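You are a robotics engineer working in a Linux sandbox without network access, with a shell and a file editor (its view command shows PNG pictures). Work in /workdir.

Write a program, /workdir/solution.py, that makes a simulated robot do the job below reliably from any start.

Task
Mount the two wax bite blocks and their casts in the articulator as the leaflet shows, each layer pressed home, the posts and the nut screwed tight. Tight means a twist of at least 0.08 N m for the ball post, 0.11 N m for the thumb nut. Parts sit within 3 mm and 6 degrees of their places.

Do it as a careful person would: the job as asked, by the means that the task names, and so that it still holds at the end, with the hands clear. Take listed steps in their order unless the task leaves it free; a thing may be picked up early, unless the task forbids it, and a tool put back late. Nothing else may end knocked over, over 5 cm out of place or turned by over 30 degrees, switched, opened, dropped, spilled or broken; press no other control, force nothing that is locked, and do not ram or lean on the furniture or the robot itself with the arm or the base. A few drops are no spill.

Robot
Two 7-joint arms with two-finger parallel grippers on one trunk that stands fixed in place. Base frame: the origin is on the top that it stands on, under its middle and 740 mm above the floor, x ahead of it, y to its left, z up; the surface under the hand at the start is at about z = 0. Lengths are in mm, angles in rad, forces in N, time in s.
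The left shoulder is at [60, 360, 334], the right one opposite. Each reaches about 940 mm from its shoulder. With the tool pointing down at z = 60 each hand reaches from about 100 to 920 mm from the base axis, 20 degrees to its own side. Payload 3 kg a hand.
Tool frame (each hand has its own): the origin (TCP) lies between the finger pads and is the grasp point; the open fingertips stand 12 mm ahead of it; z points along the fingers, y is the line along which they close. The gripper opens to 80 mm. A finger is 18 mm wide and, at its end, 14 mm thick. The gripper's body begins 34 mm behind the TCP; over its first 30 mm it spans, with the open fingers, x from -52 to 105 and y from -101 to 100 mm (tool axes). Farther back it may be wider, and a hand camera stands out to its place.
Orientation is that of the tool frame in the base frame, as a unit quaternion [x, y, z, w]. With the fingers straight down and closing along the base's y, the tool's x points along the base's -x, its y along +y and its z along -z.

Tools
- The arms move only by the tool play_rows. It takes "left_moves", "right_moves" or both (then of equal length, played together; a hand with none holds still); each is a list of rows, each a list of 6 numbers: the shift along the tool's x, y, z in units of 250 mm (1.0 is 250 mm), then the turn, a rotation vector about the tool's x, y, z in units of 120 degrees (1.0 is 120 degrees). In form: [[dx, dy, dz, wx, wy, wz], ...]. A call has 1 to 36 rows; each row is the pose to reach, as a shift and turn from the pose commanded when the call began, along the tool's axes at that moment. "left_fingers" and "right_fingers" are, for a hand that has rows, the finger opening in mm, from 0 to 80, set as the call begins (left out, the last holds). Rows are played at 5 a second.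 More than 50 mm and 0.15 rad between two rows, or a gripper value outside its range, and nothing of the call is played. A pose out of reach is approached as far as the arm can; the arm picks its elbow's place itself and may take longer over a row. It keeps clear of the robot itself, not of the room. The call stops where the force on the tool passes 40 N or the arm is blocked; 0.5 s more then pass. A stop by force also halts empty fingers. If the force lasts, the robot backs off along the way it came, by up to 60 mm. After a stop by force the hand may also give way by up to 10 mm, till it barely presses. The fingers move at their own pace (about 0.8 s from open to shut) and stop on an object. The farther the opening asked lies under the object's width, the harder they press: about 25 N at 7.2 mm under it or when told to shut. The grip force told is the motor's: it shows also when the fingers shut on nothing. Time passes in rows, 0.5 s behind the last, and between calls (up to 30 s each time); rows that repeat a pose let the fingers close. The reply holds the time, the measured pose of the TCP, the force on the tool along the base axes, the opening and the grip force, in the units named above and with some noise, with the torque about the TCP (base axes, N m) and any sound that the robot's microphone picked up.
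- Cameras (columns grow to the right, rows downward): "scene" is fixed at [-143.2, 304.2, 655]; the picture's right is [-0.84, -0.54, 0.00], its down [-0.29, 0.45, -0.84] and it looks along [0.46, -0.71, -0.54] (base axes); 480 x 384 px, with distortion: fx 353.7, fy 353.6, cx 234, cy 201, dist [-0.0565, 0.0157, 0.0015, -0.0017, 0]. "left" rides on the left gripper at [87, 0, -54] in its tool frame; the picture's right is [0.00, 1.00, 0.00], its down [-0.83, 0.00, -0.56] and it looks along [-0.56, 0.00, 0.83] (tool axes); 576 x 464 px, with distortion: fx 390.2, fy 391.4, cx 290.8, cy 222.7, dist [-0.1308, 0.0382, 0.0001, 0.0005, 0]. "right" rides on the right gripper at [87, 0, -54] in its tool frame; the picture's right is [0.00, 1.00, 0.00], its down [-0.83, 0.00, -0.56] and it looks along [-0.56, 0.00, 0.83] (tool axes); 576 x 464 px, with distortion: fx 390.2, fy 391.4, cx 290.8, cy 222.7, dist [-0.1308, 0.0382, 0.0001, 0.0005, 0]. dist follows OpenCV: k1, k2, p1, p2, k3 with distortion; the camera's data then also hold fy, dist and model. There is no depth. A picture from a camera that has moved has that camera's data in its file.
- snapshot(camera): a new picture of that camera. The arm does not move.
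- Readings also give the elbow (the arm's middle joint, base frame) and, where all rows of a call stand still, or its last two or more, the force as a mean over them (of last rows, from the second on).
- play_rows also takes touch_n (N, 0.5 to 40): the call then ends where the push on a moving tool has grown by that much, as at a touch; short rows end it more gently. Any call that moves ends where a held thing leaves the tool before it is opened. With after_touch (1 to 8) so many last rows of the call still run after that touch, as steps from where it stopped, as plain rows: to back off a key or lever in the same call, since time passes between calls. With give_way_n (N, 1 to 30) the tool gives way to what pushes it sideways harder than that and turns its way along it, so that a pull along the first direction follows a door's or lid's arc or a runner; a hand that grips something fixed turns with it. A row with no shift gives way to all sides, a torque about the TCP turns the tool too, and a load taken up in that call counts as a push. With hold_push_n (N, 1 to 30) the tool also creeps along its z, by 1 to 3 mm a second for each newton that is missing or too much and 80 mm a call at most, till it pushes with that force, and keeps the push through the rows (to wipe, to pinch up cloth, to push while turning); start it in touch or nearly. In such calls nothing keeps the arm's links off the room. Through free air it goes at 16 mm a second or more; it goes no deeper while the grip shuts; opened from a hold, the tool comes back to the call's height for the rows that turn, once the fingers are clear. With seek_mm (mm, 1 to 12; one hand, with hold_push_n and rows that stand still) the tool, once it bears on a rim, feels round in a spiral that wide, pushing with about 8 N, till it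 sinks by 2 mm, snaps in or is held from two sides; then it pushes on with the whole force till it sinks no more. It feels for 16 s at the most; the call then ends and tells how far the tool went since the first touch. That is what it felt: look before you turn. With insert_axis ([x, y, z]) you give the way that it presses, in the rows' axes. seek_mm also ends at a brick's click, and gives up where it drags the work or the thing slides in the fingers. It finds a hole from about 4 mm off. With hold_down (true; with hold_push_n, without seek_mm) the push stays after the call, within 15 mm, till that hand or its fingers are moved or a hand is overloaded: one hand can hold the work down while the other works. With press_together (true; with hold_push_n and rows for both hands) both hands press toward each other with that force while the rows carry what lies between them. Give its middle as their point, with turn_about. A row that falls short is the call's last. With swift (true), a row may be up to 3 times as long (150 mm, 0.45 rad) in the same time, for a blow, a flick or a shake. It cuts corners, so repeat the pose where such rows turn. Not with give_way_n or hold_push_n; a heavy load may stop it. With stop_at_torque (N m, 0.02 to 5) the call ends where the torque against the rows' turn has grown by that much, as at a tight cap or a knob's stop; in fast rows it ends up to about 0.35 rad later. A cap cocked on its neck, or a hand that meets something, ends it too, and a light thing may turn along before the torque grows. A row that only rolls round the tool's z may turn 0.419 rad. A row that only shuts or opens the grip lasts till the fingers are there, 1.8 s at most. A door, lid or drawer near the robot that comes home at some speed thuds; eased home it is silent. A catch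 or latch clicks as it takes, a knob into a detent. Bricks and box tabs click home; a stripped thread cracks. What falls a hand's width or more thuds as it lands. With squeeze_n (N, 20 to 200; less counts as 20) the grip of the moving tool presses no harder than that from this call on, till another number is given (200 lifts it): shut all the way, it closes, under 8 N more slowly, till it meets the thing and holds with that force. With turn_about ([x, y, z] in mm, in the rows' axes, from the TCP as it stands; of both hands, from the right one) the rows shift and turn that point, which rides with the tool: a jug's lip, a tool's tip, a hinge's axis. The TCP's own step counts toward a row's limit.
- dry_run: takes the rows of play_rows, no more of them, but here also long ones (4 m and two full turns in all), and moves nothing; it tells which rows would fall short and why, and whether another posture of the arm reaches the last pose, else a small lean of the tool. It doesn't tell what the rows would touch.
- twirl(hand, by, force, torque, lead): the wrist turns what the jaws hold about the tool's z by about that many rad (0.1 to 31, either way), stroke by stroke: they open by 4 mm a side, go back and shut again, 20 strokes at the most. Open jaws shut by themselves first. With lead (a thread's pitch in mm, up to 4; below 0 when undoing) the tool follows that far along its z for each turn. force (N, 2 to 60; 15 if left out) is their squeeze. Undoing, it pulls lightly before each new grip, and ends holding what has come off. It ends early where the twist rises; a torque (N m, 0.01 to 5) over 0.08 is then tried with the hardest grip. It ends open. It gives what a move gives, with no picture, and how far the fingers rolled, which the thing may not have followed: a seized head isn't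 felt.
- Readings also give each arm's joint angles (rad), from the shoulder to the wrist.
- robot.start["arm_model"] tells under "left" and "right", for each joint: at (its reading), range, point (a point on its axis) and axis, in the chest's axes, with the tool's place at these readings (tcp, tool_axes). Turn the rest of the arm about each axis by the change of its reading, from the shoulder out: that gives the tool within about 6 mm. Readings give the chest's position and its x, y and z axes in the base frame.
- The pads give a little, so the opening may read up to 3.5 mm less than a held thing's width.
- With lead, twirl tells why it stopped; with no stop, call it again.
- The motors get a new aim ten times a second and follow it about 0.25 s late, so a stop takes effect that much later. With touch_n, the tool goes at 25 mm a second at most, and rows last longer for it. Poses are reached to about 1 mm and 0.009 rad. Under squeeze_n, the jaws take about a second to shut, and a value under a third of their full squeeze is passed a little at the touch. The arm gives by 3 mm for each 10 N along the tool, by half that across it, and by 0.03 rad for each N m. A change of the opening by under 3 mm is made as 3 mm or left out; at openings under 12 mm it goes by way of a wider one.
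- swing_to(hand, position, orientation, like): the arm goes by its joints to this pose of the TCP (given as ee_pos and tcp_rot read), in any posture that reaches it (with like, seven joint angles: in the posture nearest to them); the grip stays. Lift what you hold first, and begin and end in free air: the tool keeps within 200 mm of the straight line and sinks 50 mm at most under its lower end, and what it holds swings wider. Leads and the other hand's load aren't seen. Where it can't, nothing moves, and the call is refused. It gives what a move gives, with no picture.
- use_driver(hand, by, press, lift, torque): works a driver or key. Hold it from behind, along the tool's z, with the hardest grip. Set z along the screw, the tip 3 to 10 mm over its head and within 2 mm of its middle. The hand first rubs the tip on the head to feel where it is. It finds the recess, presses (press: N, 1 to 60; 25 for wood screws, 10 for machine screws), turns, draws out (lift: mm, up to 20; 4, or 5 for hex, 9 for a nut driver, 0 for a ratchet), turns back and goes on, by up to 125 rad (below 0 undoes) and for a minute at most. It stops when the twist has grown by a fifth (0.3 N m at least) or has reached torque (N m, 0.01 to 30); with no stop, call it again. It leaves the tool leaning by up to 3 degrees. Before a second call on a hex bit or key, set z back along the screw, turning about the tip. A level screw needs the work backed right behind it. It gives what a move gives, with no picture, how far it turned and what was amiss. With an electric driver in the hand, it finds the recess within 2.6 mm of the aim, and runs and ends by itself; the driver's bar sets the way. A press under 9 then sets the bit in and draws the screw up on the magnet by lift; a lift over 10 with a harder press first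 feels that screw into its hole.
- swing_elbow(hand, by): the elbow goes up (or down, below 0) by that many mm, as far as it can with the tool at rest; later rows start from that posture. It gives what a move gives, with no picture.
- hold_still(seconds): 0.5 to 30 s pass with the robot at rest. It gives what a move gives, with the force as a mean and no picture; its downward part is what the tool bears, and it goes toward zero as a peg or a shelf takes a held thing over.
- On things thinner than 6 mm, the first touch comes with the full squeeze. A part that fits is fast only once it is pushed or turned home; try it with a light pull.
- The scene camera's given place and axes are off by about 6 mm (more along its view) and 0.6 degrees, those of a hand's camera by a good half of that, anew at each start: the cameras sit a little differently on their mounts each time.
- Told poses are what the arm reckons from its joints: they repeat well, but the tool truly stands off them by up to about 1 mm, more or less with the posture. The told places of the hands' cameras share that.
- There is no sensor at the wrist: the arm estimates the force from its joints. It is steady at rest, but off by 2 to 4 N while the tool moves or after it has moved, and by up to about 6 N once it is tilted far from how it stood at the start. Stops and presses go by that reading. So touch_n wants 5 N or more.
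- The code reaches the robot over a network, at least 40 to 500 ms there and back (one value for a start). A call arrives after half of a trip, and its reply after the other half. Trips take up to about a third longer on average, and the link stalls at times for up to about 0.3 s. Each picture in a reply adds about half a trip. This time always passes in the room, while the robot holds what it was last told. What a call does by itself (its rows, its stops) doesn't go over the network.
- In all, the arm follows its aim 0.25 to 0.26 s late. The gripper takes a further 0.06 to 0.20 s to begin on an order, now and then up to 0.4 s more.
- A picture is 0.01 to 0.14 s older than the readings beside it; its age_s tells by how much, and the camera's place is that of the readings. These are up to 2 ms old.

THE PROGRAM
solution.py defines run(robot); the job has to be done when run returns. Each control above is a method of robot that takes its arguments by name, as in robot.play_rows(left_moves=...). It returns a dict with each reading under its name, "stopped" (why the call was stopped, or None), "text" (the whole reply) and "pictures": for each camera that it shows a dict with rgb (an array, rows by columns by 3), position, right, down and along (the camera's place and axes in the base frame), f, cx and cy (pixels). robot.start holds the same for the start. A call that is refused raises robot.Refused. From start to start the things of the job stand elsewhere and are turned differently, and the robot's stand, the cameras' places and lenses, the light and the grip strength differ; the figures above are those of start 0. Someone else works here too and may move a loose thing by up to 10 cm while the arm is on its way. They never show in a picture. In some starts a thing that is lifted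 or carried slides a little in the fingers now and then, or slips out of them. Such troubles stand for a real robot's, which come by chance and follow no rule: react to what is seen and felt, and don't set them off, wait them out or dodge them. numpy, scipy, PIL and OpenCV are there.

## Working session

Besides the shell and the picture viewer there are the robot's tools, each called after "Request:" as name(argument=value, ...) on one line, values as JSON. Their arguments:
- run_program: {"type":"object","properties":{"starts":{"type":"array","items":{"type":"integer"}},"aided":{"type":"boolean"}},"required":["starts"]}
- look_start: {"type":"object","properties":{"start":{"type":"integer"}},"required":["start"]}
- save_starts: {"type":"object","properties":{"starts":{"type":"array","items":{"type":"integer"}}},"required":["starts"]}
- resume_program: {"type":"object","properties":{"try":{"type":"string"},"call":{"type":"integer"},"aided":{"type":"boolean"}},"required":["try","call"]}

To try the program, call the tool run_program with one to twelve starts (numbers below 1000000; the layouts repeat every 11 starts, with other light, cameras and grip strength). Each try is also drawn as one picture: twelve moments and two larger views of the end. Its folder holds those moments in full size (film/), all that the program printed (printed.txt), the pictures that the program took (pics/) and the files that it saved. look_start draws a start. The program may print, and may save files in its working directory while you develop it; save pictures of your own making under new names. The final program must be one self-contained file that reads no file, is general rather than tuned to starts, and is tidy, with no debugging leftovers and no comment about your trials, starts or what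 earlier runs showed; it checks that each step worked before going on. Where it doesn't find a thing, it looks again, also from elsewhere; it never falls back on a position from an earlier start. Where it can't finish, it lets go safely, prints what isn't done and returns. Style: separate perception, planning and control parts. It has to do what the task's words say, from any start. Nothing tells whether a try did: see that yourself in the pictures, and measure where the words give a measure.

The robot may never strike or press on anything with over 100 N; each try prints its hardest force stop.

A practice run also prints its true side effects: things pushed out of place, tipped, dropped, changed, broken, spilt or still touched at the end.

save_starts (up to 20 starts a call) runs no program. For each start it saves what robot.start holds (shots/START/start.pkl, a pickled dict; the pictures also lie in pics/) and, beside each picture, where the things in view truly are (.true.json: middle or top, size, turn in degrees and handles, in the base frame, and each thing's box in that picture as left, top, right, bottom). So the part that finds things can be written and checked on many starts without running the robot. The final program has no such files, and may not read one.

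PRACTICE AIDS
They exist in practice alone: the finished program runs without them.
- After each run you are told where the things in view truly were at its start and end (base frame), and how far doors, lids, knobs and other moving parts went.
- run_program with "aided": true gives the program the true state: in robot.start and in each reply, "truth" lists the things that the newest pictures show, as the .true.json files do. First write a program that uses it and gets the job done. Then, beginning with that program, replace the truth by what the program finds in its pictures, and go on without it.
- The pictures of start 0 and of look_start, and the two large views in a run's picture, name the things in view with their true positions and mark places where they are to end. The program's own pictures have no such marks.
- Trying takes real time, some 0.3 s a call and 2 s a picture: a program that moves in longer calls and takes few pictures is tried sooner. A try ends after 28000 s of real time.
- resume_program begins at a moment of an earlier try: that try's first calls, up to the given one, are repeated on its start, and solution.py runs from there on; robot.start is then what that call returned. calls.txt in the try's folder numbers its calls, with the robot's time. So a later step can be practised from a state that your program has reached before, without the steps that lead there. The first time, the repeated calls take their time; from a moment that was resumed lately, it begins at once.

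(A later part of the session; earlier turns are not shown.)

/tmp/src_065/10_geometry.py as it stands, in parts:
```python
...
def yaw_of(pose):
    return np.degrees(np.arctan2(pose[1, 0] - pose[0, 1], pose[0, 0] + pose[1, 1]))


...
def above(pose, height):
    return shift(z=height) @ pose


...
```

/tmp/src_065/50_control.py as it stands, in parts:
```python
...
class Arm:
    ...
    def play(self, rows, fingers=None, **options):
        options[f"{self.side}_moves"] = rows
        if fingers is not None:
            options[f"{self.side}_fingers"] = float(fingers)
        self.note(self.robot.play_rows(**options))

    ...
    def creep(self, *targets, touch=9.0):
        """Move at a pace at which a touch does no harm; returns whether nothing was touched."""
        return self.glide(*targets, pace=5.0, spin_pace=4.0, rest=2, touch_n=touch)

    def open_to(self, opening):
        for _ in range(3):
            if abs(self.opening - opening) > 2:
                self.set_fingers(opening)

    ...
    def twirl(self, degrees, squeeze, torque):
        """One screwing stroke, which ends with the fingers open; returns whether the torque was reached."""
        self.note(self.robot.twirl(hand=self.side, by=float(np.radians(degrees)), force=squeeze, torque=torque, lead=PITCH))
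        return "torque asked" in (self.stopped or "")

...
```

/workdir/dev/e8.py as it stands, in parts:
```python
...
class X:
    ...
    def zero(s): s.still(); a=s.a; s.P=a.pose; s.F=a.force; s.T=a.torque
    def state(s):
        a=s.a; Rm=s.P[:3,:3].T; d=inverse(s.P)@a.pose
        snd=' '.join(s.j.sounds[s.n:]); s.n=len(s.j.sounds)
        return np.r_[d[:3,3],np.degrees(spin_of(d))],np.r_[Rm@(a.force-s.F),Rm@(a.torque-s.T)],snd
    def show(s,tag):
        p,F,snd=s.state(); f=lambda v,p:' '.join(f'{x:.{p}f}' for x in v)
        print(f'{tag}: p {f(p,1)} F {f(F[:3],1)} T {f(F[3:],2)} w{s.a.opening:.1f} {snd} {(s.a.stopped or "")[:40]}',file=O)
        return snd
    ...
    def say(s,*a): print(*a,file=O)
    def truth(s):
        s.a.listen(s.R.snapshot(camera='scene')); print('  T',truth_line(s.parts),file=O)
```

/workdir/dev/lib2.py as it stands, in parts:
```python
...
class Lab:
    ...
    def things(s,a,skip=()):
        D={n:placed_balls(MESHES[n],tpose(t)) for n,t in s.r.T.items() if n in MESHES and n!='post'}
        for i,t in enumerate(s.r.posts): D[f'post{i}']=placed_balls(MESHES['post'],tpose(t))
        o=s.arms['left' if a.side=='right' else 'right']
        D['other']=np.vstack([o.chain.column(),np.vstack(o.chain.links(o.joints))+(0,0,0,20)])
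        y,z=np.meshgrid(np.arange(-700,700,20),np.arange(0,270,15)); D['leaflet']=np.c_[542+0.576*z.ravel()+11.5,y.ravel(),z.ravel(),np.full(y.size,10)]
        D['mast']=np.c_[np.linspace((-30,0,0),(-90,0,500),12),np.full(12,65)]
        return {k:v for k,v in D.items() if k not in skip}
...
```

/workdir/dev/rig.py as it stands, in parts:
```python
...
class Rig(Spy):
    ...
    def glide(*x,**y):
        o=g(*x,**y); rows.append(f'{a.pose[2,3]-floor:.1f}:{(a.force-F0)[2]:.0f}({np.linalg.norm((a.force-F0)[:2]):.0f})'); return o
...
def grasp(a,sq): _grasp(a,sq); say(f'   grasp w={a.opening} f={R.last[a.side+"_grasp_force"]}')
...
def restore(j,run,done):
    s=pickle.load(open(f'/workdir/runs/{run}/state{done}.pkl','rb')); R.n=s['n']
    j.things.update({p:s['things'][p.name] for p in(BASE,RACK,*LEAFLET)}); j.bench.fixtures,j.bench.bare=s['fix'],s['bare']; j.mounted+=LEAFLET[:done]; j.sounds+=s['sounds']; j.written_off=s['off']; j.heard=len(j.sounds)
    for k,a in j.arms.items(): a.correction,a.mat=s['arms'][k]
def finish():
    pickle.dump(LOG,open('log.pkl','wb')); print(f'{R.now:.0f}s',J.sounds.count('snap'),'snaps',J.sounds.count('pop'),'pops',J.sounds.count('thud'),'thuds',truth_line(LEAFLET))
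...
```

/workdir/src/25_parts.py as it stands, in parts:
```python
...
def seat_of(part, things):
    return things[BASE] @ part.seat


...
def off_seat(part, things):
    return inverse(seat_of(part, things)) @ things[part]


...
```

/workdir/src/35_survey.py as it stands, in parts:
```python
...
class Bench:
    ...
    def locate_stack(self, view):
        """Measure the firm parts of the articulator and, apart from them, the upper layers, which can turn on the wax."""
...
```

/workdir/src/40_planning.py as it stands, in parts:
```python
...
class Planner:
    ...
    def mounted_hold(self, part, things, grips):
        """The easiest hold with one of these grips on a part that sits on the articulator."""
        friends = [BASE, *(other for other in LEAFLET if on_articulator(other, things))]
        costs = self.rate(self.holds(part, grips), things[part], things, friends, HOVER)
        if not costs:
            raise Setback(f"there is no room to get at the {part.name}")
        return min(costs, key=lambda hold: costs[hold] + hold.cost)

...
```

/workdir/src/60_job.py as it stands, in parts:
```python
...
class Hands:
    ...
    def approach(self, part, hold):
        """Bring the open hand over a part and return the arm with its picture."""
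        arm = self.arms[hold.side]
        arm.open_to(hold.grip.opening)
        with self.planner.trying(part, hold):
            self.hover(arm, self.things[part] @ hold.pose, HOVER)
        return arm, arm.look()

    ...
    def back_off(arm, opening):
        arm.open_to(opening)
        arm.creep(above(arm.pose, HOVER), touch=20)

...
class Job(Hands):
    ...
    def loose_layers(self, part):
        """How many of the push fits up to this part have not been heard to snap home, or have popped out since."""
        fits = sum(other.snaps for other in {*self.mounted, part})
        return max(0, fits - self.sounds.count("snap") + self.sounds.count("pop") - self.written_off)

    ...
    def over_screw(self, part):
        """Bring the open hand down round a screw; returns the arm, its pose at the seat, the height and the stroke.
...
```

```bash
cd /workdir; cat > dev/e9.py <<'E'
from e8 import *
class Y(X):
    def __init__(s,robot):
        super().__init__(robot,'left',LEAFLET[1:6]); j=s.j; a=s.a; restore(j,'043_start57',10); s.n=len(j.sounds)
        j.things[NUT]=above(seat_of(NUT,j.things),5.5); a.glide(above(a.pose,50)); s.turned=0
    def loose(s): return s.j.loose_layers(NUT)
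    def pop(s,least=2):
        j,a=s.j,s.a; arm,tool,height,stroke=j.over_screw(NUT)
        for k in range(7):
            if a.gripping: a.open_to(40)
            a.glide(above(tool,5.5-s.turned/360),spin_pace=8.4,rest=2); a.twirl(stroke,20,.165); s.turned+=stroke
            if s.loose() and k>=least: break
        s.say('STROKES',k+1,j.sounds[s.n:]); s.n=len(j.sounds); j.back_off(a,40)
    def grip(s):
        j,a=s.j,s.a
        hold=j.planner.mounted_hold(TOP_PLATE,j.things,[ASTRIDE_TOP_ARM]); _,v=j.approach(TOP_PLATE,hold); seen=j.bench.locate_stack(v)
        s.twist=yaw_of(off_seat(TOP_PLATE,j.things)); s.say('  seen',show(off_seat(TOP_PLATE,j.things)))
        a.creep(above(seen@hold.pose,20),seen@hold.pose); s.zero(); a.grasp(200); s.show('  grasp'); s.truth(); s.cmd=np.zeros(4); s.out=[]
    def to(s,x=None,y=None,z=None,rz=None,n=1,rest=2):
        p=np.array([c if v is None else v for v,c in zip((x,y,z,rz),s.cmd)],float); d=p-s.cmd
        rows=[[*(d[:3]*(i+1)/n/250),0,0,d[3]*(i+1)/n/120] for i in range(n)]; s.a.play([list(map(float,r)) for r in rows+rows[-1:]*rest]); s.cmd=p
        q,F,snd=s.state(); s.out.append(f'{q[2]:.1f}'+(f'/{q[5]:.1f}°' if rz is not None else '')+f':{F[2]:.0f}'+(f' {snd.upper()}' if snd else '')); return 'snap' in snd
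    def flush(s,tag): s.say('  ',tag,' '.join(s.out)); s.out=[]
    def down(s,z0,z1,step=1.1):
        return any(s.to(z=z) for z in np.arange(z0,z1+.01,step))
E
cat > solution.py <<'E'
import sys; sys.path.insert(0,'/workdir/dev')
from e9 import *
def run(robot):
    x=Y(robot)
    def A(): x.to(z=-5.5,n=4); x.to(rz=x.twist-1,n=4); x.truth(); return x.down(-3.3,2.2)
    def B(): x.to(z=0,n=2); return any(x.to(rz=x.cmd[3]+d) for d in (-1.5,-1.5,-1.5,1.5,1.5,1.5,1.5,-1.5))
    def C(): x.to(z=-16,n=8); x.truth(); x.to(z=-4.4,n=8); return x.down(-3.3,2.2)
    def D(): x.to(z=-5.5,n=4); return x.to(z=2.2,n=1)
    def E():
        o=x.down(x.cmd[2]+1.1,10)
        for z in np.arange(x.cmd[2]-1.1,0,-1.1): x.to(z=z)
        return o
    for trial,order in enumerate([(D,C,A,B,E),(A,B,C,D,E),(E,A,B,C,D)]):
        x.pop(); x.grip()
        for f in order:
            if not x.loose(): break
            f(); x.flush(f.__name__)
        x.to(z=0); x.flush('end'); x.truth(); x.j.back_off(x.a,80); x.show('  off'); x.truth()
    finish()
E
```

```text
(no output)
```

Request:
resume_program(try="043_start57", call=486, aided=true)

```text
start 57: the program ran to its end; ended at 1576 s after 226 calls; force stops 0; side effects: none; picture: runs/069_start57/film.png
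truly, at the start (base frame, mm): articulator base middle [259.0, -172.0, 12.0], turned -89.0 degrees; articulator top arm middle [475.0, -162.0, 9.0], turned 0.0 degrees; incisal pin middle [359.0, -383.0, 69.0], turned -85.0 degrees; white-topped mounting plate middle [151.0, -41.0, 13.0], turned -83.0 degrees; horseshoe master cast middle [329.0, -13.0, 14.0], turned -83.0 degrees; horseshoe bite block middle [450.0, -10.0, 10.0], turned -72.0 degrees; palate bite block middle [179.0, -301.0, 10.0], turned -105.0 degrees; keyed master cast middle [315.0, -300.0, 13.0], turned -74.0 degrees; blue-topped mounting plate middle [469.0, -296.0, 19.0], turned -90.0 degrees; ball post middle [252.0, -393.0, 64.0], turned 95.0 degrees; ball post middle [307.0, -387.0, 64.0], turned 95.0 degrees; incisal table middle [250.0, 11.0, 7.0], turned 70.0 degrees; thumb nut middle [364.0, 63.0, 8.0], turned 88.0 degrees; orange towel middle [251.0, -583.0, 18.0], its own corners [[272.0, -569.0, 3.0], [321.0, -685.0, 12.0], [185.0, -613.0, 6.0], [235.0, -440.0, 3.0]], 34% lying open; bite leaflet middle [648.0, -182.0, 133.0], turned -89.0 degrees; post holder middle [307.0, -387.0, 17.0], turned -85.0 degrees
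truly, at the end (base frame, mm): articulator base middle [258.0, -170.0, 12.0], turned -89.0 degrees; articulator top arm middle [261.0, -169.0, 128.0], turned -90.0 degrees; incisal pin middle [358.0, -383.0, 69.0], turned -85.0 degrees; white-topped mounting plate middle [263.0, -170.0, 26.0], turned -89.0 degrees; horseshoe master cast middle [262.0, -169.0, 47.0], turned -88.0 degrees; horseshoe bite block middle [257.0, -169.0, 63.0], turned -87.0 degrees; palate bite block middle [257.0, -169.0, 84.0], turned -88.0 degrees; keyed master cast middle [262.0, -169.0, 100.0], turned -88.0 degrees; blue-topped mounting plate middle [263.0, -169.0, 127.0], turned -88.0 degrees; ball post middle [329.0, -218.0, 71.0], turned -2.0 degrees; ball post middle [326.0, -118.0, 71.0], turned -14.0 degrees; incisal table middle [195.0, -171.0, 21.0], turned 1.0 degrees; thumb nut middle [263.0, -169.0, 147.0], turned -119.0 degrees; post holder middle [307.0, -387.0, 17.0], turned -85.0 degrees; blue stone cast middle [244.0, 130.0, 11.0], turned -95.0 degrees; waxed lower denture middle [340.0, 130.0, 11.0], turned -84.0 degrees
1575s 7 snaps 1 pops 0 thuds whip 0,-0,-0 y0 | horc -1,0,-0 y1 | horb -1,-0,-1 y2 | palb -1,-0,-0 y1 | keyc -1,0,-0 y1 | blup -1,0,-1 y1 | posp -1,1,-0 | posp -1,-0,-0 | inct -0,-0,1 | topa -1,1,-1 y-1 | thun -1,0,2 | incp 215,159,-20 t3
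```

```bash
cd /workdir; cut -c1-260 runs/069_start57/x.txt
```

```text
STROKES 7 []
  seen [-0.2 -0.1  0.4 -0.2  0. ]
  grasp: p 0.1 0.0 0.3 -0.1 -0.0 0.0 F -0.5 0.2 -0.5 T 0.05 0.01 0.14 w69.1 pop 
  T horc 0,-0,-0 y1 | horb -1,-0,-1 y1 | palb -1,-0,-0 y0 | keyc -1,0,-0 y0 | blup -1,0,-1 y0
   D -4.4:4 0.3:-5
  T horc 0,-0,-0 y1 | horb -1,-0,15 y1 | palb -1,-0,16 y0 | keyc -1,0,16 y0 | blup -1,0,15 y0
   C -16.1:3 -4.6:4 -3.5:5 -2.5:6 -1.5:5 -1.1:3 0.2:2 0.3:-2
  T horc 0,-0,-0 y1 | horb -1,-0,5 y2 t1 | palb -1,-0,6 y1 t1 | keyc -1,0,6 y1 t1 | blup -1,0,5 y1 t1
   A -4.9:7 -5.6/-1.0°:6 -3.2:5 -2.0:5 -1.3:3 -1.0:2 0.4:2 0.4:-1
   B 0.3:4 0.2/-2.3°:5 0.1/-3.8°:3 -0.2/-5.4°:4 -0.2/-4.1°:4 -0.2/-2.3°:4 -0.3/-1.0°:4 -0.6/0.5°:3 -0.7/-1.0°:3
   E -0.2:1 -0.1:-3 -0.1:-5 0.4:-7 0.4:-9 0.4:-11 0.4:-14 0.4:-16 0.4:-18 0.4:-18 0.4:-14 0.4:-11 0.4:-10 0.4:-7 0.3:-5 0.4:-3 0.3:-1
   end 0.2:2
  T horc 0,-0,-0 y1 | horb 0,-0,-1 y2 | palb -1,-0,-0 y1 | keyc -1,1,-0 y1 | blup -1,1,-1 y1
  off: p -0.4 0.4 -49.9 -0.0 0.0 -1.0 F 0.8 -0.2 0.9 T -0.16 -0.05 -0.04 w80.0  
  T horc 0,-0,-0 y1 | horb 0,-0,-1 y2 | palb 0,-0,-0 y1 | keyc -1,0,-0 y1 | blup -1,0,-1 y1
STROKES 3 []
  seen [-0.6 -1.3 -0.3 -3.7  0. ]
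  grasp: p -0.1 -0.1 -0.1 0.0 -0.0 0.6 F -0.0 -0.9 0.5 T -0.05 -0.03 -0.05 w69.1  
  T horc 0,-0,-0 y1 | horb -2,-1,-1 y-3 | palb -2,-1,-0 y-4 | keyc -2,0,-0 y-4 | blup -2,0,-1 y-4
  T horc 0,-0,-0 y1 | horb -1,-1,3 y2 | palb -2,-1,4 y1 | keyc -2,-1,4 y1 | blup -2,-1,3 y1
   A -4.3:4 -4.6/-4.2°:6 -2.4:5 -2.0:4 -1.4:3 -0.2:4 -0.2:1 -0.2:-1
   B -0.3:3 -0.3/-5.8°:5 -0.3/-7.2°:4 -0.6/-8.3°:4 -0.4/-7.2°:6 -0.4/-6.2°:4 -0.4/-4.4°:2 -0.4/-3.0°:2 -0.4/-4.1°:1
  T horc -1,0,-0 y1 | horb -2,-1,15 y2 | palb -3,-1,16 y1 | keyc -3,-1,16 y1 | blup -3,-1,15 y1
   C -16.0:5 -4.8:4 -3.8:4 -2.9:3 -2.0:3 -1.8:2 -0.5:0 -0.5:-2
   D -4.8:7 -0.2:0
   E -0.2:-2 -0.2:-4 -0.2:-7 -0.2:-9 -0.1:-14 -0.1:-15 -0.3:-18 -0.3:-15 -0.3:-13 -0.3:-11 -0.3:-9 -0.4:-4 -0.4:-3 -0.4:-1 -0.4:2
   end -0.4:4
  T horc -1,0,-0 y1 | horb -1,-1,-1 y1 | palb -2,-1,-0 y1 | keyc -2,0,-0 y1 | blup -2,-1,-1 y1
  off: p 0.1 0.7 -50.2 -0.0 0.0 -4.2 F 1.4 -0.9 1.3 T -0.04 0.00 -0.09 w80.0  
  T horc -1,0,-0 y1 | horb -1,-1,-1 y1 | palb -2,-1,-0 y1 | keyc -2,0,-0 y1 | blup -2,-1,-1 y1
STROKES 3 []
  seen [-0.2  0.5 -0.1 -4.5  0. ]
  grasp: p -0.1 -0.1 -0.1 -0.1 0.0 -0.1 F -0.3 -0.5 0.1 T -0.06 0.01 -0.03 w69.1  
  T horc -1,0,-0 y1 | horb -1,-0,-1 y-4 | palb -2,-0,-0 y-4 | keyc -1,1,-0 y-4 | blup -1,1,-1 y-4
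   E 0.0:-2 0.0:-4 0.0:-7 0.0:-11 0.0:-12 0.0:-15 0.0:-16 0.0:-18 0.1:-21 0.1:-19 0.1:-16 0.0:-14 0.0:-12 0.0:-10 0.0:-8 0.0:-6 0.0:-1
  T horc -1,0,-0 y1 | horb -1,-0,3 y1 t1 | palb -1,-0,4 y1 t1 | keyc -1,0,4 y1 t1 | blup -1,0,3 y1 t1
   A -4.0:5 -4.5/-5.2°:6 -2.5:6 -1.7:6 -0.1:5 -0.1:3 -0.0:1 -0.0:-1
   B -0.1:2 -0.1/-6.8°:1 -0.1/-8.5°:1 -0.1/-9.5°:1 -0.1/-8.5°:-0 -0.0/-7.0°:0 -0.0/-5.7°:1 -0.0/-4.0°:1 -0.0/-5.3°:2
  T horc -1,0,-0 y1 | horb -1,-0,15 y2 | palb -1,-0,15 y1 | keyc -2,1,16 y1 | blup -2,1,15 y1
   C -16.0:5 -4.0:4 -2.7:4 -1.6:3 -1.3:1 -1.2:1 -0.1:1 -0.1:-2
   D -5.0:6 -0.0:-2
   end -0.0:3
  T horc -1,0,-0 y1 | horb -1,-0,-1 y2 | palb -1,-0,-0 y1 | keyc -1,1,-0 y1 | blup -1,1,-1 y1
  off: p -0.3 0.3 -49.3 -0.2 0.0 -5.3 F -1.2 -0.3 1.4 T 0.01 0.28 -0.16 w80.0  
  T horc -1,0,-0 y1 | horb -1,-0,-1 y2 | palb -1,-0,-0 y1 | keyc -1,0,-0 y1 | blup -1,0,-1 y1
```

```bash
cd /workdir; for r in 055_start57 057_start56 060_start57 061_start57; do echo "-- $r"; [ -f runs/$r/x.txt ] && sed -E 's/ F [-0-9. ]+ T [-0-9. ]+ w/ w/' runs/$r/x.txt | cut -c1-230 | head -16; done
```

```text
-- 055_start57
far 262.73 -168.04 142.43
yaw 0 tool 262.90 -168.80 159.40 nut 262.30 -168.07 142.72 in tool 0.37 0.92 6.67
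yaw 40 tool 262.50 -167.40 159.20 nut 262.28 -167.79 142.76 in tool 0.15 -0.48 6.43
yaw 80 tool 263.50 -168.10 159.20 nut 263.00 -167.74 142.68 in tool 0.59 -0.33 6.51
yaw 0 tool 261.90 -168.40 158.90 nut 262.19 -168.07 142.87 in tool -0.34 0.21 6.03
centre 262.95 -167.85
20 at -0.1 -0.2 -0.4 grasp 0.1 -0.2 -0.2 T -0.03 0.02 0.02 | end -0.4 -0.3 -0.4  load 0.2 -2.4 -0.2 T 0.03 0.14 0.02  w23.7
30 at -0.5 0.4 0.1 grasp -0.4 -0.8 0.4 T -0.04 0.06 -0.01 | end 0.5 0.0 0.2  load -0.4 -0.5 -0.1 T 0.02 -0.01 0.01  w25.3
45 at -0.8 0.3 -0.2 grasp 0.4 -0.3 0.2 T -0.01 -0.11 -0.02 | end -0.3 -0.6 -0.1  load -0.5 -2.8 -0.4 T -0.01 0.01 -0.04  w23.7
60 at -0.1 -0.5 0.1 grasp 0.3 0.4 0.2 T 0.10 -0.12 -0.01 | end 0.0 -0.2 0.4  load -0.2 -1.6 1.1 T 0.22 0.02 0.06  w23.7
80 at -0.3 -0.3 -0.1 grasp 0.2 0.1 -0.1 T -0.01 -0.01 0.00 | end -0.2 -0.2 -0.1 POP load -1.1 -1.3 -0.1 T 0.18 -0.01 0.03  w25.0
80 at -0.0 0.2 0.0 grasp 0.1 -0.1 -0.1 T -0.01 -0.01 0.00 | end 0.2 -0.2 0.2  load -0.4 -0.3 -0.1 T 0.02 0.02 -0.01  w23.7
80 at -0.4 0.6 0.1 grasp 0.2 -0.2 -0.2 T -0.02 0.00 -0.01 | end -0.3 0.1 0.2  load 0.1 -1.1 -0.2 T -0.08 0.07 0.02  w25.0
80 at 0.5 0.5 -0.0 grasp -0.1 -0.1 -0.2 T -0.01 0.01 0.00 | end 0.6 0.4 0.1  load -0.4 -0.9 0.4 T 0.12 0.02 0.08  w25.3
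80 at 0.2 -0.5 0.2 grasp -0.1 0.4 -0.1 T 0.04 0.01 0.01 | end 0.6 -0.6 0.5  load 0.3 0.1 -0.1 T 0.02 0.02 0.02  w25.0
80 at -0.5 -0.2 -0.1 grasp 0.6 0.7 0.4 T 0.27 -0.08 0.01 | end -0.6 -0.3 0.2  load -0.1 0.0 0.2 T 0.18 -0.05 0.06  w23.7
-- 057_start56
tool in base 19.3 5.2 76.7 107.2 -144.3 1.2 tool x in base -0.29 -0.96 0.01
0 p 0.0 0.0 0.0 F 0.0 0.0 0.0  | 0.2 0.4 -0.4 -0.1 0.1 0.0 s0.87 | 0.5 0.9 -0.0 2.7 -1.1 1.8 s0.47 | 0.1 0.4 0.0 -0.6 -0.3 -0.7 s0.62 | T [([253.0, -170.0, 12.0], -93.0), ([252.0, -170.0, 64.0], -93.0)]
x0.8 p 0.0 0.0 0.0 F -3.4 -1.2 0.6  | -0.0 0.5 -0.4 -0.1 0.1 0.0 s0.88 | 0.4 1.2 -0.2 3.1 -1.6 2.0 s0.48 | -0.1 0.5 0.0 -0.4 -0.1 -0.6 s0.61 | T [([253.0, -170.0, 12.0], -93.0), ([252.0, -170.0, 64.0], -93.0)]
x1.6 p 0.9 -0.1 0.0 F -5.1 -1.0 1.9  | 0.0 -0.2 -0.4 -0.1 0.1 -0.3 s0.87 | -0.8 -0.2 -1.8 3.9 1.2 2.4 s0.50 | -0.2 -0.0 -0.1 -0.0 -0.3 -0.8 s0.61 | T [([253.0, -170.0, 12.0], -93.0), ([251.0, -170.0, 64.0], -94.0)]
x2.4 p 4.8 -0.2 0.5 F -1.6 -1.0 0.9 POP | -0.5 -1.7 -0.3 -0.1 0.1 -0.5 s0.86 | -1.8 -1.7 -2.0 4.2 2.0 2.8 s0.43 | -1.2 -3.7 -0.2 0.1 -0.0 -1.0 s0.59 | T [([251.0, -170.0, 12.0], -94.0), ([248.0, -169.0, 64.0], -94.0)]
x3.2 p 2.9 -0.1 0.3 F -0.9 -0.9 0.8  | -0.3 -1.6 -0.1 -0.1 0.1 -0.5 s0.86 | -1.7 -1.7 -1.5 4.2 2.5 1.5 s0.50 | -0.8 -2.0 0.1 0.0 0.1 -0.9 s0.61 | T [([251.0, -170.0, 12.0], -94.0), ([249.0, -169.0, 64.0], -94.0)]
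x4.0 p 3.4 0.5 -0.2 F -3.8 -0.3 0.8 SNAP | -0.6 -1.6 -0.2 -0.1 0.1 -0.5 s0.86 | -2.0 -2.0 -1.2 3.8 2.4 2.3 s0.45 | -1.7 -2.2 0.6 0.2 -0.1 -0.9 s0.60 | T [([251.0, -170.0, 12.0], -94.0), ([249.0, -168.0, 65.0], -94.0)]
x4.8 p 3.5 0.5 -0.2 F -6.6 -0.4 1.0  | -0.6 -1.6 -0.2 -0.1 0.1 -0.5 s0.86 | -2.0 -2.2 -1.0 3.7 2.9 1.8 s0.50 | -1.7 -2.4 0.6 0.2 -0.1 -0.9 s0.61 | T [([251.0, -170.0, 12.0], -94.0), ([249.0, -168.0, 65.0], -94.0)]
x5.6 p 6.2 -1.2 -1.5 F -5.0 -1.0 -0.6 POP | -0.7 -2.4 -0.4 -0.1 0.0 -0.6 s0.82 | -1.7 -3.5 0.3 6.3 3.4 2.2 s0.50 | -1.0 -4.7 1.8 2.2 0.8 -0.9 s0.58 | T [([251.0, -169.0, 12.0], -94.0), ([246.0, -169.0, 66.0], -94.0)]
home p 2.3 -0.6 -0.1 F 0.7 -1.9 -2.9  | -0.6 -2.2 -0.2 -0.1 0.1 -0.6 s0.87 | -1.4 -1.0 0.9 6.7 2.9 1.4 s0.45 | -0.3 -4.5 1.9 5.5 0.2 -2.7 s0.41 | T [([251.0, -169.0, 12.0], -94.0), ([249.0, -170.0, 65.0], -94.0)]
-- 060_start57
grasp: p -0.3 0.0 -0.1 -0.2 0.6 -0.1 w69.1  
  T horc -1,0,-0 y0 | horb -1,-0,-0 y-4 | palb -1,-0,-0 y-4 | keyc 0,-0,-0 y-4 | blup 0,-0,-1 y-4 | topa 1,-1,-1 y0 | thun 0,-0,4
rz-1 -1.0:0.08 -2.1:0.02 
  T horc -1,0,-0 y0 | horb -1,-0,-0 y-4 | palb -1,-0,-0 y-2 | keyc 0,-0,-0 y-2 | blup 0,-0,-1 y-2 | topa 1,-1,-1 y0 | thun 0,-1,4
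rz-1 -2.9:0.01 -3.9:-0.03 
  T horc -1,0,-0 y0 | horb -1,-0,-0 y-4 | palb -1,-0,-0 y0 | keyc 0,-0,-0 y0 | blup 0,-0,-1 y0 | topa 0,-1,-1 y0 | thun 0,-1,4
rz-1 -4.9:0.01 -6.0:-0.04 
  T horc -1,0,-0 y0 | horb -1,-0,-0 y-4 | palb 0,-0,-0 y2 | keyc -1,0,-0 y2 | blup -1,0,-1 y2 | topa 0,-1,-1 y0 | thun -1,0,4
rz+1 -5.2:0.00 -4.1:-0.07 
  T horc -1,0,-0 y0 | horb -1,-0,-0 y-4 | palb -0,-0,-0 y0 | keyc 0,-0,-0 y0 | blup 0,-1,-1 y0 | topa -1,-0,-1 y0 | thun 0,-1,4
z+1 -0.1:-2.2 -0.1:-4.4 -0.1:-6.6 -0.1:-8.9 -0.1:-11.0 -0.1:-13.2 0.9:-13.3 POP 1.5:-14.3 2.3:-15.6 3.0:-15.5 3.4:-1.7 SNAP stopped in row 3 (left hand): the force 
  T horc -1,0,-0 y0 | horb -1,-0,-1 y-3 | palb -0,-0,-0 y-1 | keyc 0,-0,-1 y-1 | blup 0,-0,-1 y-1 | topa 0,-1,-2 y0 t1 | thun 0,-0,4
z-1 2.4:2.3 1.6:2.4 0.9:1.9 -0.2:1.6 -0.9:0.7 -1.7:0.7 -3.8:4.7 -4.4:5.2 -5.3:4.5 
  T horc -1,0,-0 y0 | horb -0,-1,7 y-3 | palb -0,-1,8 y-1 | keyc 0,-0,8 y-1 | blup 0,-0,7 y-1 | topa 0,-1,7 y0 | thun 0,-0,12
open: p -0.5 -0.7 -6.2 -0.2 0.5 -4.1 w80.0  
  T horc -1,0,-0 y0 | horb -1,-0,-1 y0 | palb -1,-0,-0 y2 | keyc -1,0,-0 y2 | blup -1,0,-1 y2 | topa -1,-0,-2 y0 t1 | thun -1,0,4
-- 061_start57
grasp: p -0.2 -0.1 -0.1 -0.2 0.6 0.3 w69.1  
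  T horc -1,0,-0 y0 | horb -1,-0,-0 y-4 | palb -1,-0,-0 y-5 | keyc -1,0,-0 y-4 | blup -1,0,-1 y-5 | topa 0,-1,-1 y0 | thun -1,-1,4
rz-1 -0.6:0.06 -1.5:0.02 
  T horc -1,0,-0 y0 | horb -1,-0,-0 y-4 | palb -1,-0,-0 y-3 | keyc -1,0,-0 y-2 | blup -1,0,-1 y-3 | topa 0,-1,-1 y0 | thun -1,-1,4
rz-1 -2.5:0.03 -3.8:0.00 
  T horc -1,0,-0 y0 | horb -1,-0,-0 y-4 | palb -1,-0,-0 y-1 | keyc -1,0,-0 y0 | blup -1,0,-1 y0 | topa 0,-1,-1 y0 | thun -1,-1,4
rz-1 -4.7:0.03 -5.7:-0.04 
  T horc -1,0,-0 y0 | horb -1,-0,-0 y-4 | palb -1,-0,-0 y1 | keyc -1,0,-0 y2 | blup -1,0,-1 y2 | topa -1,-0,-1 y0 | thun -1,0,4
rz+1 -4.9:0.01 -3.9:-0.05 
  T horc -1,0,-0 y0 | horb -1,-0,-0 y-4 | palb -1,-0,-0 y0 | keyc -1,0,-0 y0 | blup -1,-1,-1 y0 | topa -1,-0,-1 y0 | thun -1,-1,4
z+1 -0.1:-2.9 -0.1:-5.0 -0.1:-7.2 -0.1:-9.4 -0.1:-11.7 
    263,-170 13-38 y-89 t0 | 262,-169 33-61 y-89 t0 | 257,-169 54-74 y-93 t0 | 257,-169 74-95 y-89 t0 | 262,-169 87-113 y-89 t0 | 263,-169 108-145 y-89 t0
z: p -0.2 -0.6 -0.1 -0.5 0.6 -4.0 w69.1  
    263,-170 13-38 y-89 t0 | 262,-169 33-61 y-89 t0 | 257,-169 54-74 y-93 t0 | 257,-169 74-95 y-89 t0 | 262,-170 87-113 y-89 t0 | 263,-170 108-145 y-89 t0
z: p -0.4 -0.9 0.7 -0.3 0.3 -4.0 w69.1 pop 
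    263,-170 13-38 y-89 t0 | 262,-169 33-61 y-89 t0 | 257,-169 53-74 y-92 t0 | 257,-170 74-95 y-89 t0 | 262,-170 86-113 y-89 t0 | 263,-170 108-145 y-89 t0
```

```bash
cd /workdir; ls; wc -l src/*.py; cat solution.py; ls dev; ls tries 2>/dev/null | tail -5
```

```text
dev
pics
runs
shots
solution.py
src
start0
  198 src/10_geometry.py
  102 src/20_models.py
  153 src/25_parts.py
  197 src/30_vision.py
  104 src/33_detect.py
  227 src/35_survey.py
  424 src/40_planning.py
  133 src/50_control.py
  454 src/60_job.py
 1992 total
import sys; sys.path.insert(0,'/workdir/dev')
from e9 import *
def run(robot):
    x=Y(robot)
    def A(): x.to(z=-5.5,n=4); x.to(rz=x.twist-1,n=4); x.truth(); return x.down(-3.3,2.2)
    def B(): x.to(z=0,n=2); return any(x.to(rz=x.cmd[3]+d) for d in (-1.5,-1.5,-1.5,1.5,1.5,1.5,1.5,-1.5))
    def C(): x.to(z=-16,n=8); x.truth(); x.to(z=-4.4,n=8); return x.down(-3.3,2.2)
    def D(): x.to(z=-5.5,n=4); return x.to(z=2.2,n=1)
    def E():
        o=x.down(x.cmd[2]+1.1,10)
        for z in np.arange(x.cmd[2]-1.1,0,-1.1): x.to(z=z)
        return o
    for trial,order in enumerate([(D,C,A,B,E),(A,B,C,D,E),(E,A,B,C,D)]):
        x.pop(); x.grip()
        for f in order:
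            if not x.loose(): break
            f(); x.flush(f.__name__)
        x.to(z=0); x.flush('end'); x.truth(); x.j.back_off(x.a,80); x.show('  off'); x.truth()
    finish()
__pycache__
ba.py
core.py
data.py
det.py
det2.py
e1.py
e2.py
e3.py
e4.py
e5.py
e6.py
e7.py
e8.py
e9.py
feas.py
finger.pkl
hand.py
kin.py
layouts.py
lib0.py
lib1.py
lib2.py
rig.py
shapes.pkl
shapes.py
sheet.py
show.py
survey_data.py
why.py
```

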